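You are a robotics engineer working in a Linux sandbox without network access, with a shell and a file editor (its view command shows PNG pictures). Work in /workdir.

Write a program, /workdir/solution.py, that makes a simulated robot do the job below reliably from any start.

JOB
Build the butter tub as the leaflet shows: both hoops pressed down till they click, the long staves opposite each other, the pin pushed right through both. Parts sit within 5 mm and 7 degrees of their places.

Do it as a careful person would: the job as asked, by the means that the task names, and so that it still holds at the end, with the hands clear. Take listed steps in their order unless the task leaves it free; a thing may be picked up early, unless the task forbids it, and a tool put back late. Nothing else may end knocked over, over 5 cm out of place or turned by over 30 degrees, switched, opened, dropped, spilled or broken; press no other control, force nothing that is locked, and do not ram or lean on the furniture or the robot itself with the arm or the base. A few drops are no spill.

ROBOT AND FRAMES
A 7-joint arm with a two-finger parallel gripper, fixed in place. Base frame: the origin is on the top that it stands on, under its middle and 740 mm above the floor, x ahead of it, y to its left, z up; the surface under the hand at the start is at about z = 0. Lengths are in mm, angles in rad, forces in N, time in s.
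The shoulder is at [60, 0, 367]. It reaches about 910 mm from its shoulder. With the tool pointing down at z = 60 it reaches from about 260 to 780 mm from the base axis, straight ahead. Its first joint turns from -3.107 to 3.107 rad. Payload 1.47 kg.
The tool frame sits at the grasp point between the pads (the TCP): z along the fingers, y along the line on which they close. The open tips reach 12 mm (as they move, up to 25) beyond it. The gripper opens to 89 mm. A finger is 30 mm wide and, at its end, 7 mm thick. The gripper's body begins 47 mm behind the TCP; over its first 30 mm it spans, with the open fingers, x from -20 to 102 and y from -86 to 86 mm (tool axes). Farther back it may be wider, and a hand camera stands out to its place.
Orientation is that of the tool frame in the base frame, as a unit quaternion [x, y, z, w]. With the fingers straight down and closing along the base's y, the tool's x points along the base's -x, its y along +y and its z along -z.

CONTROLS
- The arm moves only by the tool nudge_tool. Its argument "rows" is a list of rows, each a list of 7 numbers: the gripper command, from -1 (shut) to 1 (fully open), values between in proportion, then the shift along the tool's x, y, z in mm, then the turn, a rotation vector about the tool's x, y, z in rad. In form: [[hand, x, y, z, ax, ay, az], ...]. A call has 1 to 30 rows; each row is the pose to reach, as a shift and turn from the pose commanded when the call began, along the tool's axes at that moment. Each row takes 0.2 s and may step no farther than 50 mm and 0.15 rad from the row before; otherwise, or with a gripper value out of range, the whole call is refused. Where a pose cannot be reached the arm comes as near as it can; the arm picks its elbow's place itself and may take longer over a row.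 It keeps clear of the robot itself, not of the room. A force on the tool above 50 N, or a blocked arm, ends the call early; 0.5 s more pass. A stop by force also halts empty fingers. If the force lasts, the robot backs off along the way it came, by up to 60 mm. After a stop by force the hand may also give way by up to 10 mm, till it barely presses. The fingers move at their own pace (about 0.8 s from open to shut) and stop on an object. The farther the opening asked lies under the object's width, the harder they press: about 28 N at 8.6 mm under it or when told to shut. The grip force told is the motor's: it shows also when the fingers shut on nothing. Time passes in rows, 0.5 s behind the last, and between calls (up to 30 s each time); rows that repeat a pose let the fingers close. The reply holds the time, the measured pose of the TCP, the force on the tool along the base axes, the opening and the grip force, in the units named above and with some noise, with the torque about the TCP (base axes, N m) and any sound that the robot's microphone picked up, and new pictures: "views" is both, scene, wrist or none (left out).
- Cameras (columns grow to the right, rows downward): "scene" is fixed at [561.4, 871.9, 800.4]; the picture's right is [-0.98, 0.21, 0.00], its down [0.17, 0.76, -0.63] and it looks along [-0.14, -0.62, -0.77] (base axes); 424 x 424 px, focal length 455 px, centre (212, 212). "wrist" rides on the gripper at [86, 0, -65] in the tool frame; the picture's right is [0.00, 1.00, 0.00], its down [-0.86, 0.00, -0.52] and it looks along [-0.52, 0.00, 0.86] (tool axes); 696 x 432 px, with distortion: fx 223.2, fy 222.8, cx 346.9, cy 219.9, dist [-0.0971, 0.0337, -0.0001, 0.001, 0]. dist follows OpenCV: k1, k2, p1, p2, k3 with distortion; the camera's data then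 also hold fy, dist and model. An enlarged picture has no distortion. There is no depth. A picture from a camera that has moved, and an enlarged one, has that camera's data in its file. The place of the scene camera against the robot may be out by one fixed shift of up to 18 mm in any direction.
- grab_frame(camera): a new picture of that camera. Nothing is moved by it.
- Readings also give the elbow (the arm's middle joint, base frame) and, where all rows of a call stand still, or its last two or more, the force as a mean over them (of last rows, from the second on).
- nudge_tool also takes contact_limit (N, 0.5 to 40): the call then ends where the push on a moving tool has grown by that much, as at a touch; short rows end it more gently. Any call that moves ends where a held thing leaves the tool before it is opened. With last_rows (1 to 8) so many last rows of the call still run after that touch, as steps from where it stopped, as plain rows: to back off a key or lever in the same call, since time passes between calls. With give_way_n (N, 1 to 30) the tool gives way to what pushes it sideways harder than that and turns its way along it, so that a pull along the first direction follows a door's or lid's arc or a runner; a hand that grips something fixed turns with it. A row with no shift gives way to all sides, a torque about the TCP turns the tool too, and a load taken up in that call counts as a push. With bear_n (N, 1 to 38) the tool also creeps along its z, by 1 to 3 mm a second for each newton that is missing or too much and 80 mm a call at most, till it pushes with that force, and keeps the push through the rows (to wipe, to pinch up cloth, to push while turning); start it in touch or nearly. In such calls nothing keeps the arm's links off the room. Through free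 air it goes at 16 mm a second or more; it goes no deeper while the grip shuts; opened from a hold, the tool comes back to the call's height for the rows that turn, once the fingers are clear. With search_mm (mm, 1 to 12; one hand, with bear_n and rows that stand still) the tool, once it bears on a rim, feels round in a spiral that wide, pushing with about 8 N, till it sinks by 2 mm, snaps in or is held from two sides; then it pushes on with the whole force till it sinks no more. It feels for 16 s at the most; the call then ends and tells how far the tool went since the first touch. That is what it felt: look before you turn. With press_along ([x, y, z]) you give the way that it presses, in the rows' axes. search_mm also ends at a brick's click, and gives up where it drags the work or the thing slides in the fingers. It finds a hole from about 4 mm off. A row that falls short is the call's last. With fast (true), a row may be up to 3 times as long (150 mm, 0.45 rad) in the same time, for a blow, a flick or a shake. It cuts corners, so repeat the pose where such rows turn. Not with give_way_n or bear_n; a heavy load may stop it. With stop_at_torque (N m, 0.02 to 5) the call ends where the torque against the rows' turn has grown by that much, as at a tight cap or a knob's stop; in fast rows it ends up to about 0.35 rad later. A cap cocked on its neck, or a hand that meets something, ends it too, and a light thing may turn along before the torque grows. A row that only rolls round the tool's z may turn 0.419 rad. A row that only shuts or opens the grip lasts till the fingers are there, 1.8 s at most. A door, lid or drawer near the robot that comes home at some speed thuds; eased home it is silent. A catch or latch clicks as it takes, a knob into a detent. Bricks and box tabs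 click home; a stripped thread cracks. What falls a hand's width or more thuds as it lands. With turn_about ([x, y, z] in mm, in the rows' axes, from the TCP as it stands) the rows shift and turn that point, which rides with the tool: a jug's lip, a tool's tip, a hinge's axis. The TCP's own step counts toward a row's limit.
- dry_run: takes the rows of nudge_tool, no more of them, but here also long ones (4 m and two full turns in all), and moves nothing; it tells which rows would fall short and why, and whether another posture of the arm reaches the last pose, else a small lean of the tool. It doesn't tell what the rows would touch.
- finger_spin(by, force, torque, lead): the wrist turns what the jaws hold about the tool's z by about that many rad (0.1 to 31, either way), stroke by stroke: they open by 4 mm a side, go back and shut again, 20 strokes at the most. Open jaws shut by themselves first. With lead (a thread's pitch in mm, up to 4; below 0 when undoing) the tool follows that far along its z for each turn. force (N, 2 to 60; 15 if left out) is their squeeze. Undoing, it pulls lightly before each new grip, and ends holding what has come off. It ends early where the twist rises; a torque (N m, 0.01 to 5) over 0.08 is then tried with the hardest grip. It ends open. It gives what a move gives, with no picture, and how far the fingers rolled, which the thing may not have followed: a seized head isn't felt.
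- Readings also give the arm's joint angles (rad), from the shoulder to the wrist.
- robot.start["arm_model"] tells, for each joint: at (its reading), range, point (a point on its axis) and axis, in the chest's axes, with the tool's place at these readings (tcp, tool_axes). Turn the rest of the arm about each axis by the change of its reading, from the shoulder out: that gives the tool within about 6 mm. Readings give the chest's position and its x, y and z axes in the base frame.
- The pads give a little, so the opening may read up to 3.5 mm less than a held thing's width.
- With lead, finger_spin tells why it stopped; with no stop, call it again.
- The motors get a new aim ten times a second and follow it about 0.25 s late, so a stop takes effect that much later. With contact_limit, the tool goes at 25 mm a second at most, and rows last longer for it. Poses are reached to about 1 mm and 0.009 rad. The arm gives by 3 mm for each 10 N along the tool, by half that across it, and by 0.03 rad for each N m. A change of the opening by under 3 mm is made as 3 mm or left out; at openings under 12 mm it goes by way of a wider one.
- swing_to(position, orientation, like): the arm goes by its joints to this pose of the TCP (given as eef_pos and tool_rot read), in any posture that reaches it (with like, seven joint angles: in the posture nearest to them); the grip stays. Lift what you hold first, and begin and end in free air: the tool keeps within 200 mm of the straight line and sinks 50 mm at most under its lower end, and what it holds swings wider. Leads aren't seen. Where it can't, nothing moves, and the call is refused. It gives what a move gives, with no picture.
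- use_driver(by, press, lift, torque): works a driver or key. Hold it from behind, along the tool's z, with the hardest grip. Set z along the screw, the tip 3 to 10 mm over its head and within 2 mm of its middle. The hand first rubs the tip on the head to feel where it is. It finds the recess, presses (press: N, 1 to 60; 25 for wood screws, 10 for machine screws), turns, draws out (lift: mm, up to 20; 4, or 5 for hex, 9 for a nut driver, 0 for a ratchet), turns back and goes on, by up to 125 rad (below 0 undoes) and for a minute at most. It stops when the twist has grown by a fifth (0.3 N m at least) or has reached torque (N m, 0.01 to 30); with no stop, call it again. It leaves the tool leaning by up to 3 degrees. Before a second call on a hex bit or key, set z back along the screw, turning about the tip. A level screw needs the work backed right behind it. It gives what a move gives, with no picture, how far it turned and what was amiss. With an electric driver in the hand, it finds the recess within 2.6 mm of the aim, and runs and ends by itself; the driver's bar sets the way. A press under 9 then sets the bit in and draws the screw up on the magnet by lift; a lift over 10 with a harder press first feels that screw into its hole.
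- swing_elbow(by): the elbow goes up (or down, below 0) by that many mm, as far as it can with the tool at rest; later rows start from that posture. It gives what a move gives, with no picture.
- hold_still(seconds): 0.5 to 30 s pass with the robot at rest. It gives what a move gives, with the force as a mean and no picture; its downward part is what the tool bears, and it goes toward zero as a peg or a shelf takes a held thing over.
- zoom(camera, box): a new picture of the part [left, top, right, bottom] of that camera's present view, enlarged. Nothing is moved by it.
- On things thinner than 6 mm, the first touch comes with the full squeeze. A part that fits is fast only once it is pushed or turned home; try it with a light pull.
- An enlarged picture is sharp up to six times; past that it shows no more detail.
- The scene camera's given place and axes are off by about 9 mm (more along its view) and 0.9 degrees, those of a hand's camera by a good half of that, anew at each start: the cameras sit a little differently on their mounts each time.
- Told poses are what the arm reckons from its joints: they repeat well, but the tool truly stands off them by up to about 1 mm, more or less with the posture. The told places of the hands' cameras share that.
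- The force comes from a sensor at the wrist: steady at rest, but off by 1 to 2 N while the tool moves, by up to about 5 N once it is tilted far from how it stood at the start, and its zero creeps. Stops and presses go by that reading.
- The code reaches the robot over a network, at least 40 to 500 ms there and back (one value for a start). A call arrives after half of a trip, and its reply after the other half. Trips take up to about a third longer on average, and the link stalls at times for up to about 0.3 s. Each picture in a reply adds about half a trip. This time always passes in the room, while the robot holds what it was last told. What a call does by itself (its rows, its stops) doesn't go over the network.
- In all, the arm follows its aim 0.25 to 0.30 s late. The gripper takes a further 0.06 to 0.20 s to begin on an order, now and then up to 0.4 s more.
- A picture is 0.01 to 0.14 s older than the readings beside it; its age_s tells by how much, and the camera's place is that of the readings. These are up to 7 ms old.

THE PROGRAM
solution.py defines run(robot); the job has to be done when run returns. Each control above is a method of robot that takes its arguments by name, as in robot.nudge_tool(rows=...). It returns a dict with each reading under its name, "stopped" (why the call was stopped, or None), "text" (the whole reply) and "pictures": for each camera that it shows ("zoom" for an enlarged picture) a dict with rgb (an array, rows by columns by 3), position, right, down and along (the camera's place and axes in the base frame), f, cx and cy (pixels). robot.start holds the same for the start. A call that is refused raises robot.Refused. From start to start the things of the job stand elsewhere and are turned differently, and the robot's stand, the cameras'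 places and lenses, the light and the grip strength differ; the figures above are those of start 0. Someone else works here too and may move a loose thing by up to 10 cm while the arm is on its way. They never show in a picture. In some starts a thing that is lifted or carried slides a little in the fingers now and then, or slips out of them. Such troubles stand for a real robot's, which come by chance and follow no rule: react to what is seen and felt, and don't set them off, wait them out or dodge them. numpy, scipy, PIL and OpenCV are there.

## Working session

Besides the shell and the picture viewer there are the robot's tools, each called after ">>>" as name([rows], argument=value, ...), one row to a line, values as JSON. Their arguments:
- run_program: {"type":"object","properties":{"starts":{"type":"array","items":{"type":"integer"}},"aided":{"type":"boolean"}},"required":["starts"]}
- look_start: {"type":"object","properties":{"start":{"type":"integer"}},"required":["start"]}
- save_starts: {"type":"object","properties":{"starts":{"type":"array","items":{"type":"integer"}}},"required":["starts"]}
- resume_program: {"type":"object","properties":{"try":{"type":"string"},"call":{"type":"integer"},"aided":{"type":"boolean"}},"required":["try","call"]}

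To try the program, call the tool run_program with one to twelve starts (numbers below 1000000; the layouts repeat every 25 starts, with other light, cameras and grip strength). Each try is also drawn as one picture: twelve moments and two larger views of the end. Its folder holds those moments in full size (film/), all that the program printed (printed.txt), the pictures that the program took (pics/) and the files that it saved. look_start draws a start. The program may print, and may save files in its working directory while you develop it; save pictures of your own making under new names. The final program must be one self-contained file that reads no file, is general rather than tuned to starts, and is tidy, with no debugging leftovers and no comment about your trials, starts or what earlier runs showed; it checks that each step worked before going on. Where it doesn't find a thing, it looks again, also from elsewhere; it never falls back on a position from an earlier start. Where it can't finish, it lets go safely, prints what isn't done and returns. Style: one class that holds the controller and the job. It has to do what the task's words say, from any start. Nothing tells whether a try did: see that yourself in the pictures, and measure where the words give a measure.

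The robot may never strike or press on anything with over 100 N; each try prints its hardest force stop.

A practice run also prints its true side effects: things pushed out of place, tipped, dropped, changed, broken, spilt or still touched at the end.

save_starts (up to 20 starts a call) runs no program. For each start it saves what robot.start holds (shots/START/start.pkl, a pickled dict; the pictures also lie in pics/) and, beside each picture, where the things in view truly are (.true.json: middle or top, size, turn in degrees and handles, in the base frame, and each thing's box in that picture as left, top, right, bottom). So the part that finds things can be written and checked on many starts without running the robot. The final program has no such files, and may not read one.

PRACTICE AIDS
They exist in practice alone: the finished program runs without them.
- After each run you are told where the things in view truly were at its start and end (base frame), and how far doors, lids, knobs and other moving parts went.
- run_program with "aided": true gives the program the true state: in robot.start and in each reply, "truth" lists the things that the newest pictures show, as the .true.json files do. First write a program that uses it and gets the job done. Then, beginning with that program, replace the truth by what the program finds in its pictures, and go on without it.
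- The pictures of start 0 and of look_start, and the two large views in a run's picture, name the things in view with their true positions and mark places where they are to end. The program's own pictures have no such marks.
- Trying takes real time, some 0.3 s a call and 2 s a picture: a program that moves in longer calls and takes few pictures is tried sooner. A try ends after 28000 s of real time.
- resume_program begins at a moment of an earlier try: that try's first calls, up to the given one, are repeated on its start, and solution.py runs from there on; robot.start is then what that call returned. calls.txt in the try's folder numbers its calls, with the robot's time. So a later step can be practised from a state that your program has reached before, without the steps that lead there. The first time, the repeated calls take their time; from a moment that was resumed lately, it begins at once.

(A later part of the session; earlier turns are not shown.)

```bash
cd /workdir; cat dev/src/a_head.py dev/src/b_shapes.py dev/src/c_vision.py
```

```text
"""Builds the butter tub: wide hoop, staves, narrow hoop, lid and pin, in the leaflet's order.

Lengths are in mm and angles in rad. A pose is a 4 x 4 matrix in the base frame. The tub's own
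frame has its origin on the table under the bottom, x to the right (along the pin) and y to the back.
"""
from contextlib import suppress
from copy import copy
from itertools import product

import cv2
import numpy as np
from scipy.optimize import least_squares, linear_sum_assignment
from scipy.spatial import cKDTree
from scipy.spatial.transform import Rotation
from numpy.linalg import inv, norm

UP = np.array([0.0, 0.0, 1.0])
SHOULDER = np.array([60.0, 0.0, 367.0])
DOWN = np.diag([1.0, -1.0, -1.0, 1.0])
QUARTER = np.pi / 2
DICE = np.random.default_rng(0)


class Setback(Exception):
    """A step did not come out as it should; it may be tried again."""


class DeadEnd(Exception):
    """The job cannot be finished."""


# ---------------------------------------------------------------- poses

def shift(x=0.0, y=0.0, z=0.0):
    pose = np.eye(4)
    pose[:3, 3] = x, y, z
    return pose


def turn(x=0.0, y=0.0, z=0.0):
    pose = np.eye(4)
    pose[:3, :3] = Rotation.from_rotvec([x, y, z]).as_matrix()
    return pose


def rotation_vector(pose):
    return Rotation.from_matrix(pose[:3, :3]).as_rotvec()


def place(pose):
    return pose[:3, 3]


def apply(pose, points):
    return points @ pose[:3, :3].T + place(pose)


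def raised(pose, by):
    return shift(z=by) @ pose


def moved_to(pose, point):
    return shift(*(point - place(pose))) @ pose


def at_height(pose, z):
    return raised(pose, z - pose[2, 3])


def wrap(angle):
    return (angle + np.pi) % (2 * np.pi) - np.pi


def way(angle):
    return np.array([np.cos(angle), np.sin(angle), 0.0])


def heading(pose):
    return np.arctan2(pose[1, 0], pose[0, 0])


def level(pose):
    return shift(*place(pose)) @ turn(z=heading(pose))


def lean(tool):
    return np.arccos(np.clip(-tool[2, 2], -1, 1))


def straightened(tool):
    """The tool pose turned, by the shortest way, to point down."""
    axis = np.cross(UP, tool[:3, 2])
    return moved_to(turn(*axis * lean(tool) / (norm(axis) + 1e-9)) @ tool, place(tool))


def bearing(pose):
    return np.arctan2(pose[1, 3] - SHOULDER[1], pose[0, 3] - SHOULDER[0])


def radius(pose):
    return norm((place(pose) - SHOULDER)[:2])


def gap(a, b):
    return norm((place(a) - place(b))[:2])


def polar(angle, r, z, roll=0.0):
    """The tool pointing down, r out from the shoulder's axis, its x turned by roll from outward."""
    return shift(*SHOULDER[:2], z) @ turn(z=angle) @ shift(r) @ turn(z=roll) @ DOWN


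def least_radius(off):
    """How far out the tool must stay, turned this far from outward, for its camera to clear the shoulder."""
    return np.sqrt(180 ** 2 - (100 * np.sin(off)) ** 2) - 100 * np.cos(off)


def within_reach(pose):
    """The tool pose, leant outward as far as a distant place asks."""
    sideways = np.cross(way(bearing(pose)), UP)
    for angle in np.arange(0, 0.6, 0.02):
        leant = moved_to(turn(*sideways * angle) @ pose, place(pose))
        if norm(place(pose) - 247 * leant[:3, 2] - 76 * np.cross(sideways, leant[:3, 2]) - SHOULDER) < 638:
            break
    return leant


def plate_gap(points):
    """How far points keep off the robot's plate, which overhangs the table."""
    return np.max([points[:, 0] - 131, abs(points[:, 1] - 40) - 178, points[:, 2] - 100], axis=0)


# ---------------------------------------------------------------- the parts' shapes
# An edge sample is a row of point, direction and, for a round rod's outline, its signed radius.
# A solid is a function that tells which points lie inside it.

def arc(r, z, half=np.pi, middle=0.0, step=6.0):
    count = max(3, int(2 * half * r / step))
    a = middle + half * np.linspace(-1, 1, 2 * count + 1)[1::2]
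    zero = np.zeros(count)
    return np.c_[r * np.cos(a), r * np.sin(a), zero + z, -np.sin(a), np.cos(a), zero, zero]


def stroke(a, b, step=6.0, rod=0.0):
    a, b = np.array(a, float), np.array(b, float)
    count = max(2, int(norm(b - a) / step))
    t = np.linspace(0, 1, 2 * count + 1)[1::2, None]
    return np.c_[a + t * (b - a), np.tile((b - a) / norm(b - a), (count, 1)), np.zeros(count) + rod]


def rectangle(x, y, z, step=6.0):
    corners = [(x, y, z), (-x, y, z), (-x, -y, z), (x, -y, z)]
    return np.vstack([stroke(corners[k - 1], corners[k], step) for k in range(4)])


def carried(pose, edges):
    return np.c_[apply(pose, edges[:, :3]), edges[:, 3:6] @ pose[:3, :3].T, edges[:, 6]]


def ring(r0, r1, z0, z1, half=np.pi, pose=np.eye(4)):
    def inside(points):
        x, y, z = np.moveaxis(apply(inv(pose), points), -1, 0)
        r = np.hypot(x, y)
        return (r > r0 + 0.4) & (r < r1 - 0.4) & (z > z0) & (z < z1 - 0.4) & (x >= r * np.cos(half - 0.007))
    return inside


def block(x, y, z0, z1, pose=np.eye(4)):
    def inside(points):
        u, v, z = np.moveaxis(apply(inv(pose), points), -1, 0)
        return (abs(u) < x - 0.4) & (abs(v) < y - 0.4) & (z > z0) & (z < z1 - 0.4)
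    return inside


class Part:
    """A thing's shape and, once it is known, its pose. Rests are the ways it may be laid out, attitudes
    the ways it may lie after a fall, and twins the turns after which it looks much the same."""

    def __init__(self, name, edges, solids, turns=True, members=(), **traits):
        self.name, self.edges, self.solids, self.turns, self.members = name, np.vstack(edges), solids, turns, members
        self.low, self.high = self.edges[:, :3].min(0) - 2, self.edges[:, :3].max(0) + 2
        self.pose, self.last_seen = None, None
        self.rests = self.attitudes = self.twins = [np.eye(4)]
        vars(self).update(traits)

    def outline(self, pose=None):
        return apply(self.pose if pose is None else pose, self.edges[:, :3])

    def on_table(self, attitude):
        """The pose in which it lies in this attitude, its middle over the origin."""
        low, high = self.outline(attitude).min(0), self.outline(attitude).max(0)
        return shift(*-(low + high)[:2] / 2, -low[2]) @ attitude

    def put(self, pose):
        """Moves an assembly's members along with it."""
        for part, at in zip(self.members, self.places):
            part.pose = pose @ at

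    def lose(self):
        self.last_seen, self.pose = self.pose, None

    def contains(self, points):
        inside = ((points > self.low) & (points < self.high)).all(-1)
        if inside.any():
            inside[inside] = np.any([solid(points[inside]) for solid in self.solids], axis=0)
        return inside

    def looks(self, rest, steepest=0.3):
        """Of the resting thing: the level edges that show from most places above, points in it and points around it."""
        rays = np.array([UP + 0.4 * way(a) for a in np.arange(5) * 2 * np.pi / 5]) @ rest[:3, :3]
        path = self.edges[:, None, None, :3] + rays[:, None] * np.arange(1.5, 140, 2.5)[:, None]
        shown = (self.contains(path).any(2).sum(1) < 2) | (self.edges[:, 6] != 0)
        inside = DICE.uniform(self.low, self.high, (8000, 3))
        inside = inside[self.contains(inside)]
        standing = apply(rest, inside)
        around = DICE.uniform(standing.min(0) - 26, standing.max(0) + 26, (2000, 3)) * (1, 1, 0) + standing[:, 2].mean() * UP
        off = cKDTree(standing[:, :2]).query(around[:, :2])[0]
        outline = self.edges[shown & (abs(self.edges[:, 3:6] @ rest[2, :3]) <= steepest)]
        return DICE.permutation(outline), inside, apply(inv(rest), around[(off > 16) & (off < 26)])


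def assembly(*parts):
    """Parts taken as one thing, in the frame of the first."""
    places = [inv(parts[0].pose) @ part.pose for part in parts]
    edges = [carried(at, part.edges) for part, at in zip(parts, places)]
    solids = [lambda points, part=part, at=at: part.contains(apply(inv(at), points)) for part, at in zip(parts, places)]
    return Part(parts[0].name, edges, solids, members=parts, places=places, pose=parts[0].pose)


def make_fingers(opening):
    """In the tool's frame, and a little too large. The tips reach farther as the fingers close."""
    tip = 25.5 - 12.5 * (max(opening, 0) / 89) ** 2.5
    solids = [block(16.5, width / 2 + 1, -46, tip - back, shift(y=side * (opening + width) / 2))
              for width, back in ((9, 0), (14, 8), (19, 20), (40, 46)) for side in (1, -1)]
    return Part("fingers", [rectangle(17, 90, z, 100) for z in (-46, tip)], solids)


def make_hand(opening):
    """The fingers with the palm, as they hide things from the hand's camera."""
    solids = [make_fingers(opening).contains, block(90, 90, -90, -46, shift(-66))]
    return Part("hand", [rectangle(110, 110, z, 100) for z in (-90, 26)], solids)


def hand_points(opening):
    """Points that fill the fingers, the palm, the camera and the wrist, in the tool's frame."""
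    fingers = DICE.uniform((-15, -90, -46), (15, 90, 26), (8000, 3))
    palm = DICE.uniform((-22, -opening / 2 - 43, -110), (22, opening / 2 + 43, -46), (600, 3))
    camera = DICE.uniform((22, -30, -90), (103, 30, -46), (400, 3))
    wrist = DICE.uniform((-48, -48, -260), (48, 48, -100), (400, 3))
    return np.vstack([fingers[make_fingers(opening).contains(fingers)] - 3 * UP, palm, camera, wrist])


def make_patch(spot, half):
    return Part("patch of table", [rectangle(half, half, 0, 50)], [], pose=shift(*place(spot)))


def make_plate():
    return Part("plate", [rectangle(131, 178, z, 100) for z in (65, 100)], [block(131, 178, 65, 100)], pose=shift(y=40))


def make_frame():
    edges = [rectangle(96.9, 96.9, 8.2), rectangle(77, 77, 8.2), rectangle(96.9, 96.9, 0)]
    return Part("frame", edges, [block(97, 10, 0, 8, turn(z=k * QUARTER) @ shift(y=87)) for k in range(4)])


def make_bottom():
    steps = [(76, 11.9), (66.7, 15.4), (54.4, 27.5), (52.7, 29.9)]
    edges = [arc(r, z) for r, z in [(76, 0), (54.4, 15.4), *steps]]
    return Part("tub bottom", edges, [ring(-1, r, 0, z) for r, z in steps], turns=False)


def make_hoop(name, inner, outer, height, **traits):
    edges = [arc(inner, 0), arc(outer, 0), arc(inner + 0.4, height - 0.4), arc(outer, height - 0.4)]
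    return Part(name, edges, [ring(inner, outer, 0, height - 0.4)], turns=False, height=height, play=3, **traits)


STAVE_RADIUS = 60.45
STAVE_HALF_ANGLE = np.radians(22)
HOLE_HEIGHT = 116.5
PIN_ON_TABLE = shift(z=6.3) @ turn(y=-0.028)
PIN_ON_REST = shift(3, 0, 22.2)
SLOTS = [shift(105 - 70 * (k % 4), 45 if k < 4 else -45) @ turn(z=-QUARTER) for k in range(8)]
SEATS = [(138 if angle in (0, 180) else 100, turn(z=np.radians(angle)) @ shift(STAVE_RADIUS, 0, 16))
         for angle in (0, 180, 90, 45, 135, -90, -45, -135)]


def make_stave(length):
    """Origin at the foot, midway between the pads that hold it; x points out of the tub."""
    profile = [(56, 0), (67.3, 0), (67.3, 77.5), (63.8, 77.5), (63.8, length - 3), (61.8, length), (57, length),
               (56, length - 3)]
    edges = [arc(r, z, STAVE_HALF_ANGLE, step=3) for r, z in profile[:-1]]
    for side in (way(STAVE_HALF_ANGLE), way(-STAVE_HALF_ANGLE)):
        corners = [r * side + z * UP for r, z in profile]
        edges += [stroke(a, b, 4 if norm(a - b) > 15 else 1.2) for a, b in zip(corners, np.roll(corners, 1, 0))]
    if length > HOLE_HEIGHT:
        edges += [carried(shift(r, 0, HOLE_HEIGHT) @ turn(y=QUARTER), arc(5, 0, step=2)) for r in (55.8, 63.6)]
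    axis = shift(-STAVE_RADIUS)
    solids = [ring(*size, STAVE_HALF_ANGLE, axis)
              for size in ((56, 67.3, 0, 77.5), (56, 63.8, 0, length - 3), (57, 61.8, 0, length))]
    name = "long stave" if length > HOLE_HEIGHT else "short stave"
    return Part(name, [carried(axis, e) for e in edges], solids, height=length, play=5,
                attitudes=[turn(y=QUARTER), turn(y=-QUARTER), np.eye(4)], twins=[np.eye(4), shift(z=length) @ turn(x=np.pi)])


def make_stand():
    slots = [carried(slot, rectangle(9.5, 27.5, 22)) for slot in SLOTS]
    return Part("stave stand", [rectangle(140, 65, 22), rectangle(140, 65, 0), *slots], [block(140, 65, 0, 22)])


def make_lid():
    """The notches lie along x, the cleats along y."""
    notch, edges, solids = 0.474, [arc(9, 0)], [ring(-1, 54.7, 0, 14.9)]
    for half_turn in (np.eye(4), turn(z=np.pi)):
        outline = [carried(shift(y=26.5), rectangle(6.8, 18.4, z, 4)) for z in (14.9, 32.6)]
        for z in (5.8, 14.9):
            outline += [arc(54.7, z, notch, step=4), arc(66, z, QUARTER - notch, QUARTER, 4)]
            outline += [stroke(54.7 * way(a) + z * UP, 66 * way(a) + z * UP, 2.5) for a in (notch, -notch)]
        edges += [carried(half_turn, e) for e in outline]
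        solids += [ring(0, 66, 5.8, 14.9, QUARTER - notch, half_turn @ turn(z=QUARTER)),
                   block(6.8, 18.4, 14, 32.6, half_turn @ shift(y=26.5))]
    return Part("tub lid", edges, solids, height=34, play=3)


def make_rest():
    edges, solids = [rectangle(59.7, 16, z, 4) for z in (0, 6)], [block(60, 16, 0, 6)]
    for x in (50, -50):
        pegs = [shift(x, y) for y in (11, -11)]
        edges += [carried(peg, rectangle(4.8, 4.8, 24, 2)) for peg in pegs]
        solids += [block(5, 16, 0, 18.5, shift(x)), *(block(5, 5, 0, 24, peg) for peg in pegs)]
    return Part("pin rest", edges, solids)


def make_pin():
    """Origin in the middle, x toward the head."""
    along = turn(y=QUARTER)
    rims = (6.7, 94.4, 2), (8.5, 92.4, 2), (8.5, 63.8, 2), (1.6, -93.9, 0.7)
    edges = [carried(along, arc(r, x, step=step)) for r, x, step in rims]
    for side in (1, -1):
        edges += [stroke((-84, 0, 0), (63.8, 0, 0), 4, 3.75 * side), stroke((63.8, 0, 0), (92.4, 0, 0), 3, 8.5 * side),
                  stroke((-93.9, 0, 0), (-84, 0, 0), 2, side * np.linspace(1.9, 3.5, 4))]
    solids = [ring(-1, 3.75, -84, 65, pose=along), ring(-1, 8.4, 64.2, 92.6, pose=along),
              ring(-1, 6.7, 64.2, 94.4, pose=along)]
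    return Part("locking pin", edges, solids, height=9, play=1, rests=[PIN_ON_TABLE, PIN_ON_REST],
                attitudes=[PIN_ON_TABLE])



# ---------------------------------------------------------------- pictures

BINS = 12


class View:
    """An enlarged picture from the hand's camera, with the edges of the wood and copper in it."""

    def __init__(self, picture, tool, mount):
        self.hand = np.eye(4)
        self.hand[:3] = np.c_[picture["right"], picture["down"], picture["along"], place(tool)]
        self.pose = self.hand @ mount
        self.obstacles = []
        self.f, self.centre = picture["f"], np.array([picture["cx"], picture["cy"]]) - 0.5
        image = cv2.GaussianBlur(picture["rgb"].astype(np.float32), (0, 0), 1.1)
        self.size = np.array(image.shape[1::-1])
        self.warmth = (image[..., 0] - image[..., 2]) / (image[..., 0] + image[..., 2] + 30)
        light = cv2.GaussianBlur(image.mean(2), (0, 0), 4)[..., None] + 25
        du, dv = (cv2.Sobel(image, cv2.CV_32F, k, 1 - k) / (8 * light) for k in (1, 0))
        doubled = ((du + 1j * dv) ** 2).mean(2)
        slope = 1e4 * np.sqrt(doubled)
        faint = max(70, 2.5 * np.median(abs(slope)))
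        found = cv2.Canny(np.int16(slope.real), np.int16(slope.imag), faint, 1.8 * faint, L2gradient=True) > 0
        found &= cv2.dilate(self.warmth, np.ones((5, 5))) > 0.09
        angles = np.arctan2(*(cv2.GaussianBlur(part, (0, 0), 1) for part in (doubled.imag, doubled.real))) / 2
        self.pixels, self.angles = np.argwhere(found)[:, ::-1].astype(float), angles[found]
        self.telling = cv2.erode(self.warmth, np.ones((7, 7)))[found] < 0.02
        self.index()

    def index(self):
        self.tree, self.distance = cKDTree(self.key(self.pixels, self.angles)), []
        for k in range(BINS):
            blank = np.ones(self.size[::-1], np.uint8)
            u, v = self.pixels[np.cos(2 * (self.angles - np.pi * k / BINS)) > 0.85].astype(int).T
            blank[v, u] = 0
            self.distance.append(cv2.distanceTransform(blank, cv2.DIST_L2, 3))
        self.distance = np.array(self.distance)

    def unexplained(self):
        """The view without those edges that the known things account for."""
        known = np.vstack([carried(at, self.in_sight(part, at)) for part, at in self.obstacles[2:]])
        known = np.vstack([known + np.c_[step * known[:, 3:6], np.zeros((len(known), 4))] for step in range(-2, 4)])
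        pixels, angles, _ = self.project(known, np.eye(4))
        left = cKDTree(self.key(pixels, angles)).query(self.key(self.pixels, self.angles))[0] > 2.8
        view = copy(self)
        view.pixels, view.angles, view.telling = self.pixels[left], self.angles[left], np.ones(left.sum(), bool)
        view.index()
        return view

    @staticmethod
    def key(pixels, angles):
        return np.c_[pixels, 5 * np.cos(2 * angles), 5 * np.sin(2 * angles)]

    def relate(self, edges, poses):
        """The edge samples in the camera's frame, and the normals of the planes in which it sees them."""
        seen = inv(self.pose) @ poses
        spin = seen[..., :3, :3].swapaxes(-1, -2)
        points = edges[:, :3] @ spin + seen[..., None, :3, 3]
        normals = np.cross(points, edges[:, 3:6] @ spin)
        if edges[:, 6].any():
            points += edges[:, 6:] * normals / norm(normals, axis=-1, keepdims=True)
        return points, normals

    def project(self, edges, poses):
        """Pixel, angle of the normal and mm per pixel of each edge sample, for one pose or a stack of them."""
        points, normals = self.relate(edges, poses)
        scale = np.maximum(points[..., 2], 1) / self.f
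        return points[..., :2] / scale[..., None] + self.centre, np.arctan2(normals[..., 1], normals[..., 0]), scale

    def shows(self, pixels):
        return ((pixels > 2) & (pixels < self.size - 3)).all(-1)

    def on_plane(self, pixels, z):
        rays = np.c_[(pixels - self.centre) / self.f, np.ones(len(pixels))] @ self.pose[:3, :3].T
        return place(self.pose) + rays * ((z - self.pose[2, 3]) / np.minimum(rays[:, 2], -0.01))[:, None]

    def in_sight(self, thing, pose):
        """The thing's edge samples that nothing hides, itself included."""
        points, normals = self.relate(thing.edges, pose)
        far = norm(points, axis=1)
        clear = self.shows(self.project(thing.edges, pose)[0]) & (norm(normals, axis=1) > 0.12 * far)
        steps = np.r_[1, 1.8, 2.5:200:2.5]
        path = apply(self.pose, points[clear, None] * np.maximum(1 - steps / far[clear, None], 0.1)[..., None])
        others = [(other, at) for other, at in self.obstacles if other is not thing and other not in thing.members]
        clear[clear] = ~np.any([other.contains(apply(inv(at), path)).any(1) for other, at in [(thing, pose), *others]], 0)
        return thing.edges[clear]

    def agreement(self, edges, poses, tolerance):
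        """For each sample, from 0 to 1: how near it lies to an edge of the picture that runs its way."""
        pixels, angles, scale = self.project(edges, poses)
        u, v = np.moveaxis(np.clip(pixels + 0.5, 0, self.size - 1).astype(int), -1, 0)
        distance = self.distance[np.rint(angles * BINS / np.pi).astype(int) % BINS, v, u]
        return self.shows(pixels) * np.exp(-0.5 * (np.minimum(distance, 200) / np.hypot(tolerance / scale, 1)) ** 2)

    def gaps(self, edges, poses, reach):
        """In pixels, for each pose: how far the samples lie off the picture's edges that are near them in the first."""
        pixels, angles, _ = self.project(edges, poses)
        distance, nearest = self.tree.query(self.key(pixels[0], angles[0]), distance_upper_bound=reach)
        near = np.isfinite(distance)
        return ((pixels[:, near] - self.pixels[nearest[near]]) * np.c_[np.cos(angles[0]), np.sin(angles[0])][near]).sum(-1)

    def woodenness(self, points, poses):
        """For each point, from 0 to 1: how much the picture shows wood or copper there rather than the table."""
        seen = inv(self.pose) @ poses
        points = points @ seen[..., :3, :3].swapaxes(-1, -2) + seen[..., None, :3, 3]
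        pixels = points[..., :2] * self.f / np.maximum(points[..., 2:], 1) + self.centre
        u, v = np.moveaxis(np.clip(pixels + 0.5, 0, self.size - 1).astype(int), -1, 0)
        return np.where(self.shows(pixels), np.clip(self.warmth[v, u] / 0.12, 0, 1), 0.5)

    def guesses(self, edges, rests, near, reach):
        """Poses like the resting ones that each lay some edge sample on an outline of the picture near the place."""
        offs = norm((self.on_plane(self.pixels, 10) - near)[:, :2], axis=1)
        picks = np.flatnonzero(self.telling & (offs < reach + 70))
        picks = np.repeat(picks, min(60, 90000 // (len(picks) + 1)))
        rests, samples = (items[DICE.integers(len(items), size=len(picks))] for items in (rests, edges))
        points, ways = (np.einsum("nij,nj->ni", rests[:, :3, :3], samples[:, k:k + 3]) for k in (0, 3))
        points += rests[:, :3, 3]
        runs = np.c_[-np.sin(self.angles[picks]), np.cos(self.angles[picks])]
        here, ahead = (self.on_plane(self.pixels[picks] + k * runs, points[:, 2]) for k in (0, 1))
        normals = np.cross(here - place(self.pose), ahead - here)
        between = (normals[:, :2] @ (1, 1j)) * (ways[:, :2] @ (1, -1j))
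        off_normal = np.arccos(np.clip(-normals[:, 2] * ways[:, 2] / (abs(between) + 1e-9), -1, 1))
        steps = np.zeros((len(picks), 6))
        steps[:, 5] = np.angle(between) + off_normal * DICE.choice((1, -1), len(picks))
        steps[:, :3] = here - Rotation.from_rotvec(steps[:, 3:]).apply(points)
        poses = stepped(steps) @ rests
        return poses[norm(poses[:, :2, 3] - near[:2], axis=1) < reach]


def stepped(steps):
    """Poses for shifts and rotation vectors that come in rows of six."""
    poses = np.zeros((*steps.shape[:-1], 4, 4))
    poses[..., :3, :3] = Rotation.from_rotvec(steps[..., 3:].reshape(-1, 3)).as_matrix().reshape(*steps.shape[:-1], 3, 3)
    poses[..., :3, 3], poses[..., 3, 3] = steps[..., :3], 1
    return poses


def climb(sights, poses, spread, pivot, tolerance):
    """Lets each pose wander, by ever smaller steps, to where it agrees best; gives them with the best first."""
    for share in 0.62 ** np.arange(6):
        steps = DICE.normal(size=(len(poses), 40, 6)) * spread * share
        steps[:, 0] = 0
        trials = poses[:, None] @ pivot @ stepped(steps) @ inv(pivot)
        scores = sum(view.agreement(edges, trials, tolerance * share).sum(-1) for view, edges in sights)
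        poses = trials[np.arange(len(poses)), scores.argmax(1)]
    return poses[np.argsort(-scores.max(1))]


def refine(views, thing, pose, spread, pivot=np.eye(4)):
    """Draws the thing's edges onto those of the pictures. The spread tells how far it may shift along and turn
    about the axes of the pivot. Gives the pose and the share of its visible edges that the pictures bear out."""
    sights = [(view, view.in_sight(thing, pose)) for view in views]
    start, amounts, probes = pose @ pivot, np.zeros(6), 1e-3 * np.eye(7, 6, -1)
    for reach in (5, 5, 4, 4, 3, 3, 3, 3):
        poses = start @ stepped((amounts + probes) * spread) @ inv(pivot)
        gaps = np.hstack([view.gaps(edges, poses, reach) for view, edges in sights])
        slopes = (gaps[1:] - gaps[0]) / 1e-3
        weighted = 0.4 * slopes / (1 + (3 * gaps[0] / reach) ** 2)
        amounts -= np.linalg.solve(weighted @ slopes.T + np.eye(6), weighted @ gaps[0] + amounts)
    pose = start @ stepped(amounts * spread) @ inv(pivot)
    shares = np.concatenate([view.agreement(edges, pose, 0.5) for view, edges in sights])
    return pose, shares.sum() / (len(shares) + 0.05 * len(thing.edges))


def refine_distinct(views, thing, poses, spread, pivot, count):
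    """Refines the first few poses that differ from one another."""
    distinct = []
    for pose in poses:
        if all(norm(apply(pose - other, thing.edges[::25, :3]), axis=1).max() > 2 for other in distinct):
            distinct.append(pose)
    return [refine(views, thing, pose, spread, pivot) for pose in distinct[:count]]


def best(fits):
    return max(fits, key=lambda fit: fit[1], default=(None, 0))


def locate(views, thing, pose, spread, pivot=np.eye(4)):
    """Finds a thing near where it is thought to be; gives what refine gives."""
    spread = np.array(spread, float)
    sights = [(view, DICE.permutation(view.in_sight(thing, pose))[:150]) for view in views]
    seeds = pose @ pivot @ stepped(DICE.normal(size=(24, 6)) * spread * 0.7) @ inv(pivot)
    poses = climb(sights, seeds, spread / 2, pivot, spread[:3].max() / 3)
    return best(refine_distinct(views, thing, [pose, *poses], spread, pivot, 4))


def slide_fit(views, thing, pose, spread):
    """Locates a thing that keeps its height and its tilt."""
    return locate(views, thing, pose, (spread, spread, 0, 0, 0, 0.03 * thing.turns), inv(pose) @ level(pose))


def search(view, thing, near, reach):
    """Finds a thing by shape and colour within reach of a place, standing as in one of its resting poses."""
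    spread, fits = np.array([4, 4, 0, 0, 0, 0.05 * thing.turns]), []
    for rest in thing.rests:
        edges, inside, around = thing.looks(rest)

        def colour(poses, count):
            wood, more_wood = (view.woodenness(points[:count], poses).mean(-1) for points in (inside, around))
            return wood * (1 - more_wood)
        poses = view.guesses(edges, rest[None], near, reach)
        for count, keep in ((10, 6000), (60, 100)):
            merit = colour(poses, count) * view.agreement(edges[:count], poses, 3).sum(1)
            poses = poses[np.argsort(-merit)[:keep]]
        if len(poses):
            pivot = inv(rest) @ level(rest)
            poses = climb([(view, edges[:90])], poses, spread, pivot, 3)
            poses = poses[np.argsort(-colour(poses, 99) * view.agreement(edges, poses, 1).sum(1))]
            fits += [(pose, share * colour(pose, 300)) for pose, share in refine_distinct([view], thing, poses, spread, pivot, 5)]
    return best(fits)


def tumbled(thing, attitude, count=500):
    """Poses about an attitude, as a thing may lie after a fall: level or tilted, on the table or on other things."""
    steps = np.zeros((count, 6))
    steps[:, 3:5] = DICE.normal(size=(count, 2)) * DICE.choice((0, 0.05, 0.2, 0.45, 0.7), (count, 1))
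    poses = stepped(steps) @ attitude
    support = DICE.choice(np.r_[[0] * 12, [8, 22] * 4, 15, 30, 30, 40, 55, 70, 85, 100, 115], count)
    poses[:, 2, 3] = support - (poses[:, 2, :3] @ thing.edges[:, :3].T).min(1)
    return poses


def hunt(views, thing, near, reach, hunches=()):
    """Finds a thing that has fallen, from views of several sides; gives what refine gives."""
    views, fits = [view.unexplained() for view in views], []
    pivot, inside = shift(*(thing.low + thing.high) / 2), thing.looks(np.eye(4))[1][:100]
    spread = np.array([4, 4, 4, 0.08, 0.08, 0.08 * thing.turns])

    def plausible(poses):
        points = inside @ poses[..., :3, :3].swapaxes(-1, -2) + poses[..., None, :3, 3]
        buried = [points[..., 2] < -1, *(part.contains(apply(inv(at), points)) for part, at in views[0].obstacles[1:])]
        wood = np.min([view.woodenness(inside, poses) for view in views], axis=0)
        return np.exp(-3 * np.any(buried, axis=0).mean(-1)) * (0.5 + 0.5 * wood.mean(-1))

    def weighed(fits):
        return [(pose, share * plausible(pose)) for pose, share in fits]
    for attitude in thing.attitudes:
        edges, rests = thing.looks(attitude, 1)[0], tumbled(thing, attitude)
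        level_edges = edges[abs(edges[:, 3:6] @ attitude[2, :3]) < 0.3]
        poses = np.vstack([view.guesses(level_edges, rests, near, reach) for view in views])
        for count, keep in ((8, 10000), (60, 600)):
            poses = poses[np.argsort(-sum(view.agreement(edges[:count], poses, 3).sum(1) for view in views))[:keep]]
        if len(poses):
            merit = plausible(poses) * sum(view.agreement(edges[:150], poses, 2.5).sum(1) for view in views)
            poses = climb([(view, edges[:80]) for view in views], poses[np.argsort(-merit)[:50]], spread, pivot, 3)
            merit = plausible(poses) * sum(view.agreement(edges, poses, 1).sum(1) for view in views)
            fits += weighed(refine_distinct(views, thing, poses[np.argsort(-merit)], spread, pivot, 4))
    for pose in [*hunches, best(fits)[0]] if fits else hunches:
        fits += weighed(locate(views, thing, pose @ twin, 1.5 * spread, pivot) for twin in thing.twins)
    return best(fits)


def calibrate(views, thing):
    """From views of one thing on the table: how the camera sits off its told place, and the thing's pose."""
    marks, sightings = thing.edges[::10], []
    for view in views:
        pose, _ = locate([view], thing, thing.pose, (10, 10, 6, 0.01, 0.01, 0.03))
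        pose, share = refine([view], thing, pose, (8, 8, 8, 0.05, 0.05, 0.05))
        if share > 0.5:
            sightings.append((view, view.project(marks, pose)[0]))
    if len(sightings) < 4:
        raise Setback("the frame was not seen well enough to check the camera")

    def unpacked(values):
        return stepped(values[:6]), thing.pose @ shift(*values[6:8]) @ turn(z=values[8])

    def misfit(values):
        correction, pose = unpacked(values)
        return np.ravel([view.project(marks, view.pose @ inv(view.pose @ correction) @ pose)[0] - pixels
                         for view, pixels in sightings])
    return unpacked(least_squares(misfit, np.zeros(9), x_scale="jac", loss="soft_l1").x)
```

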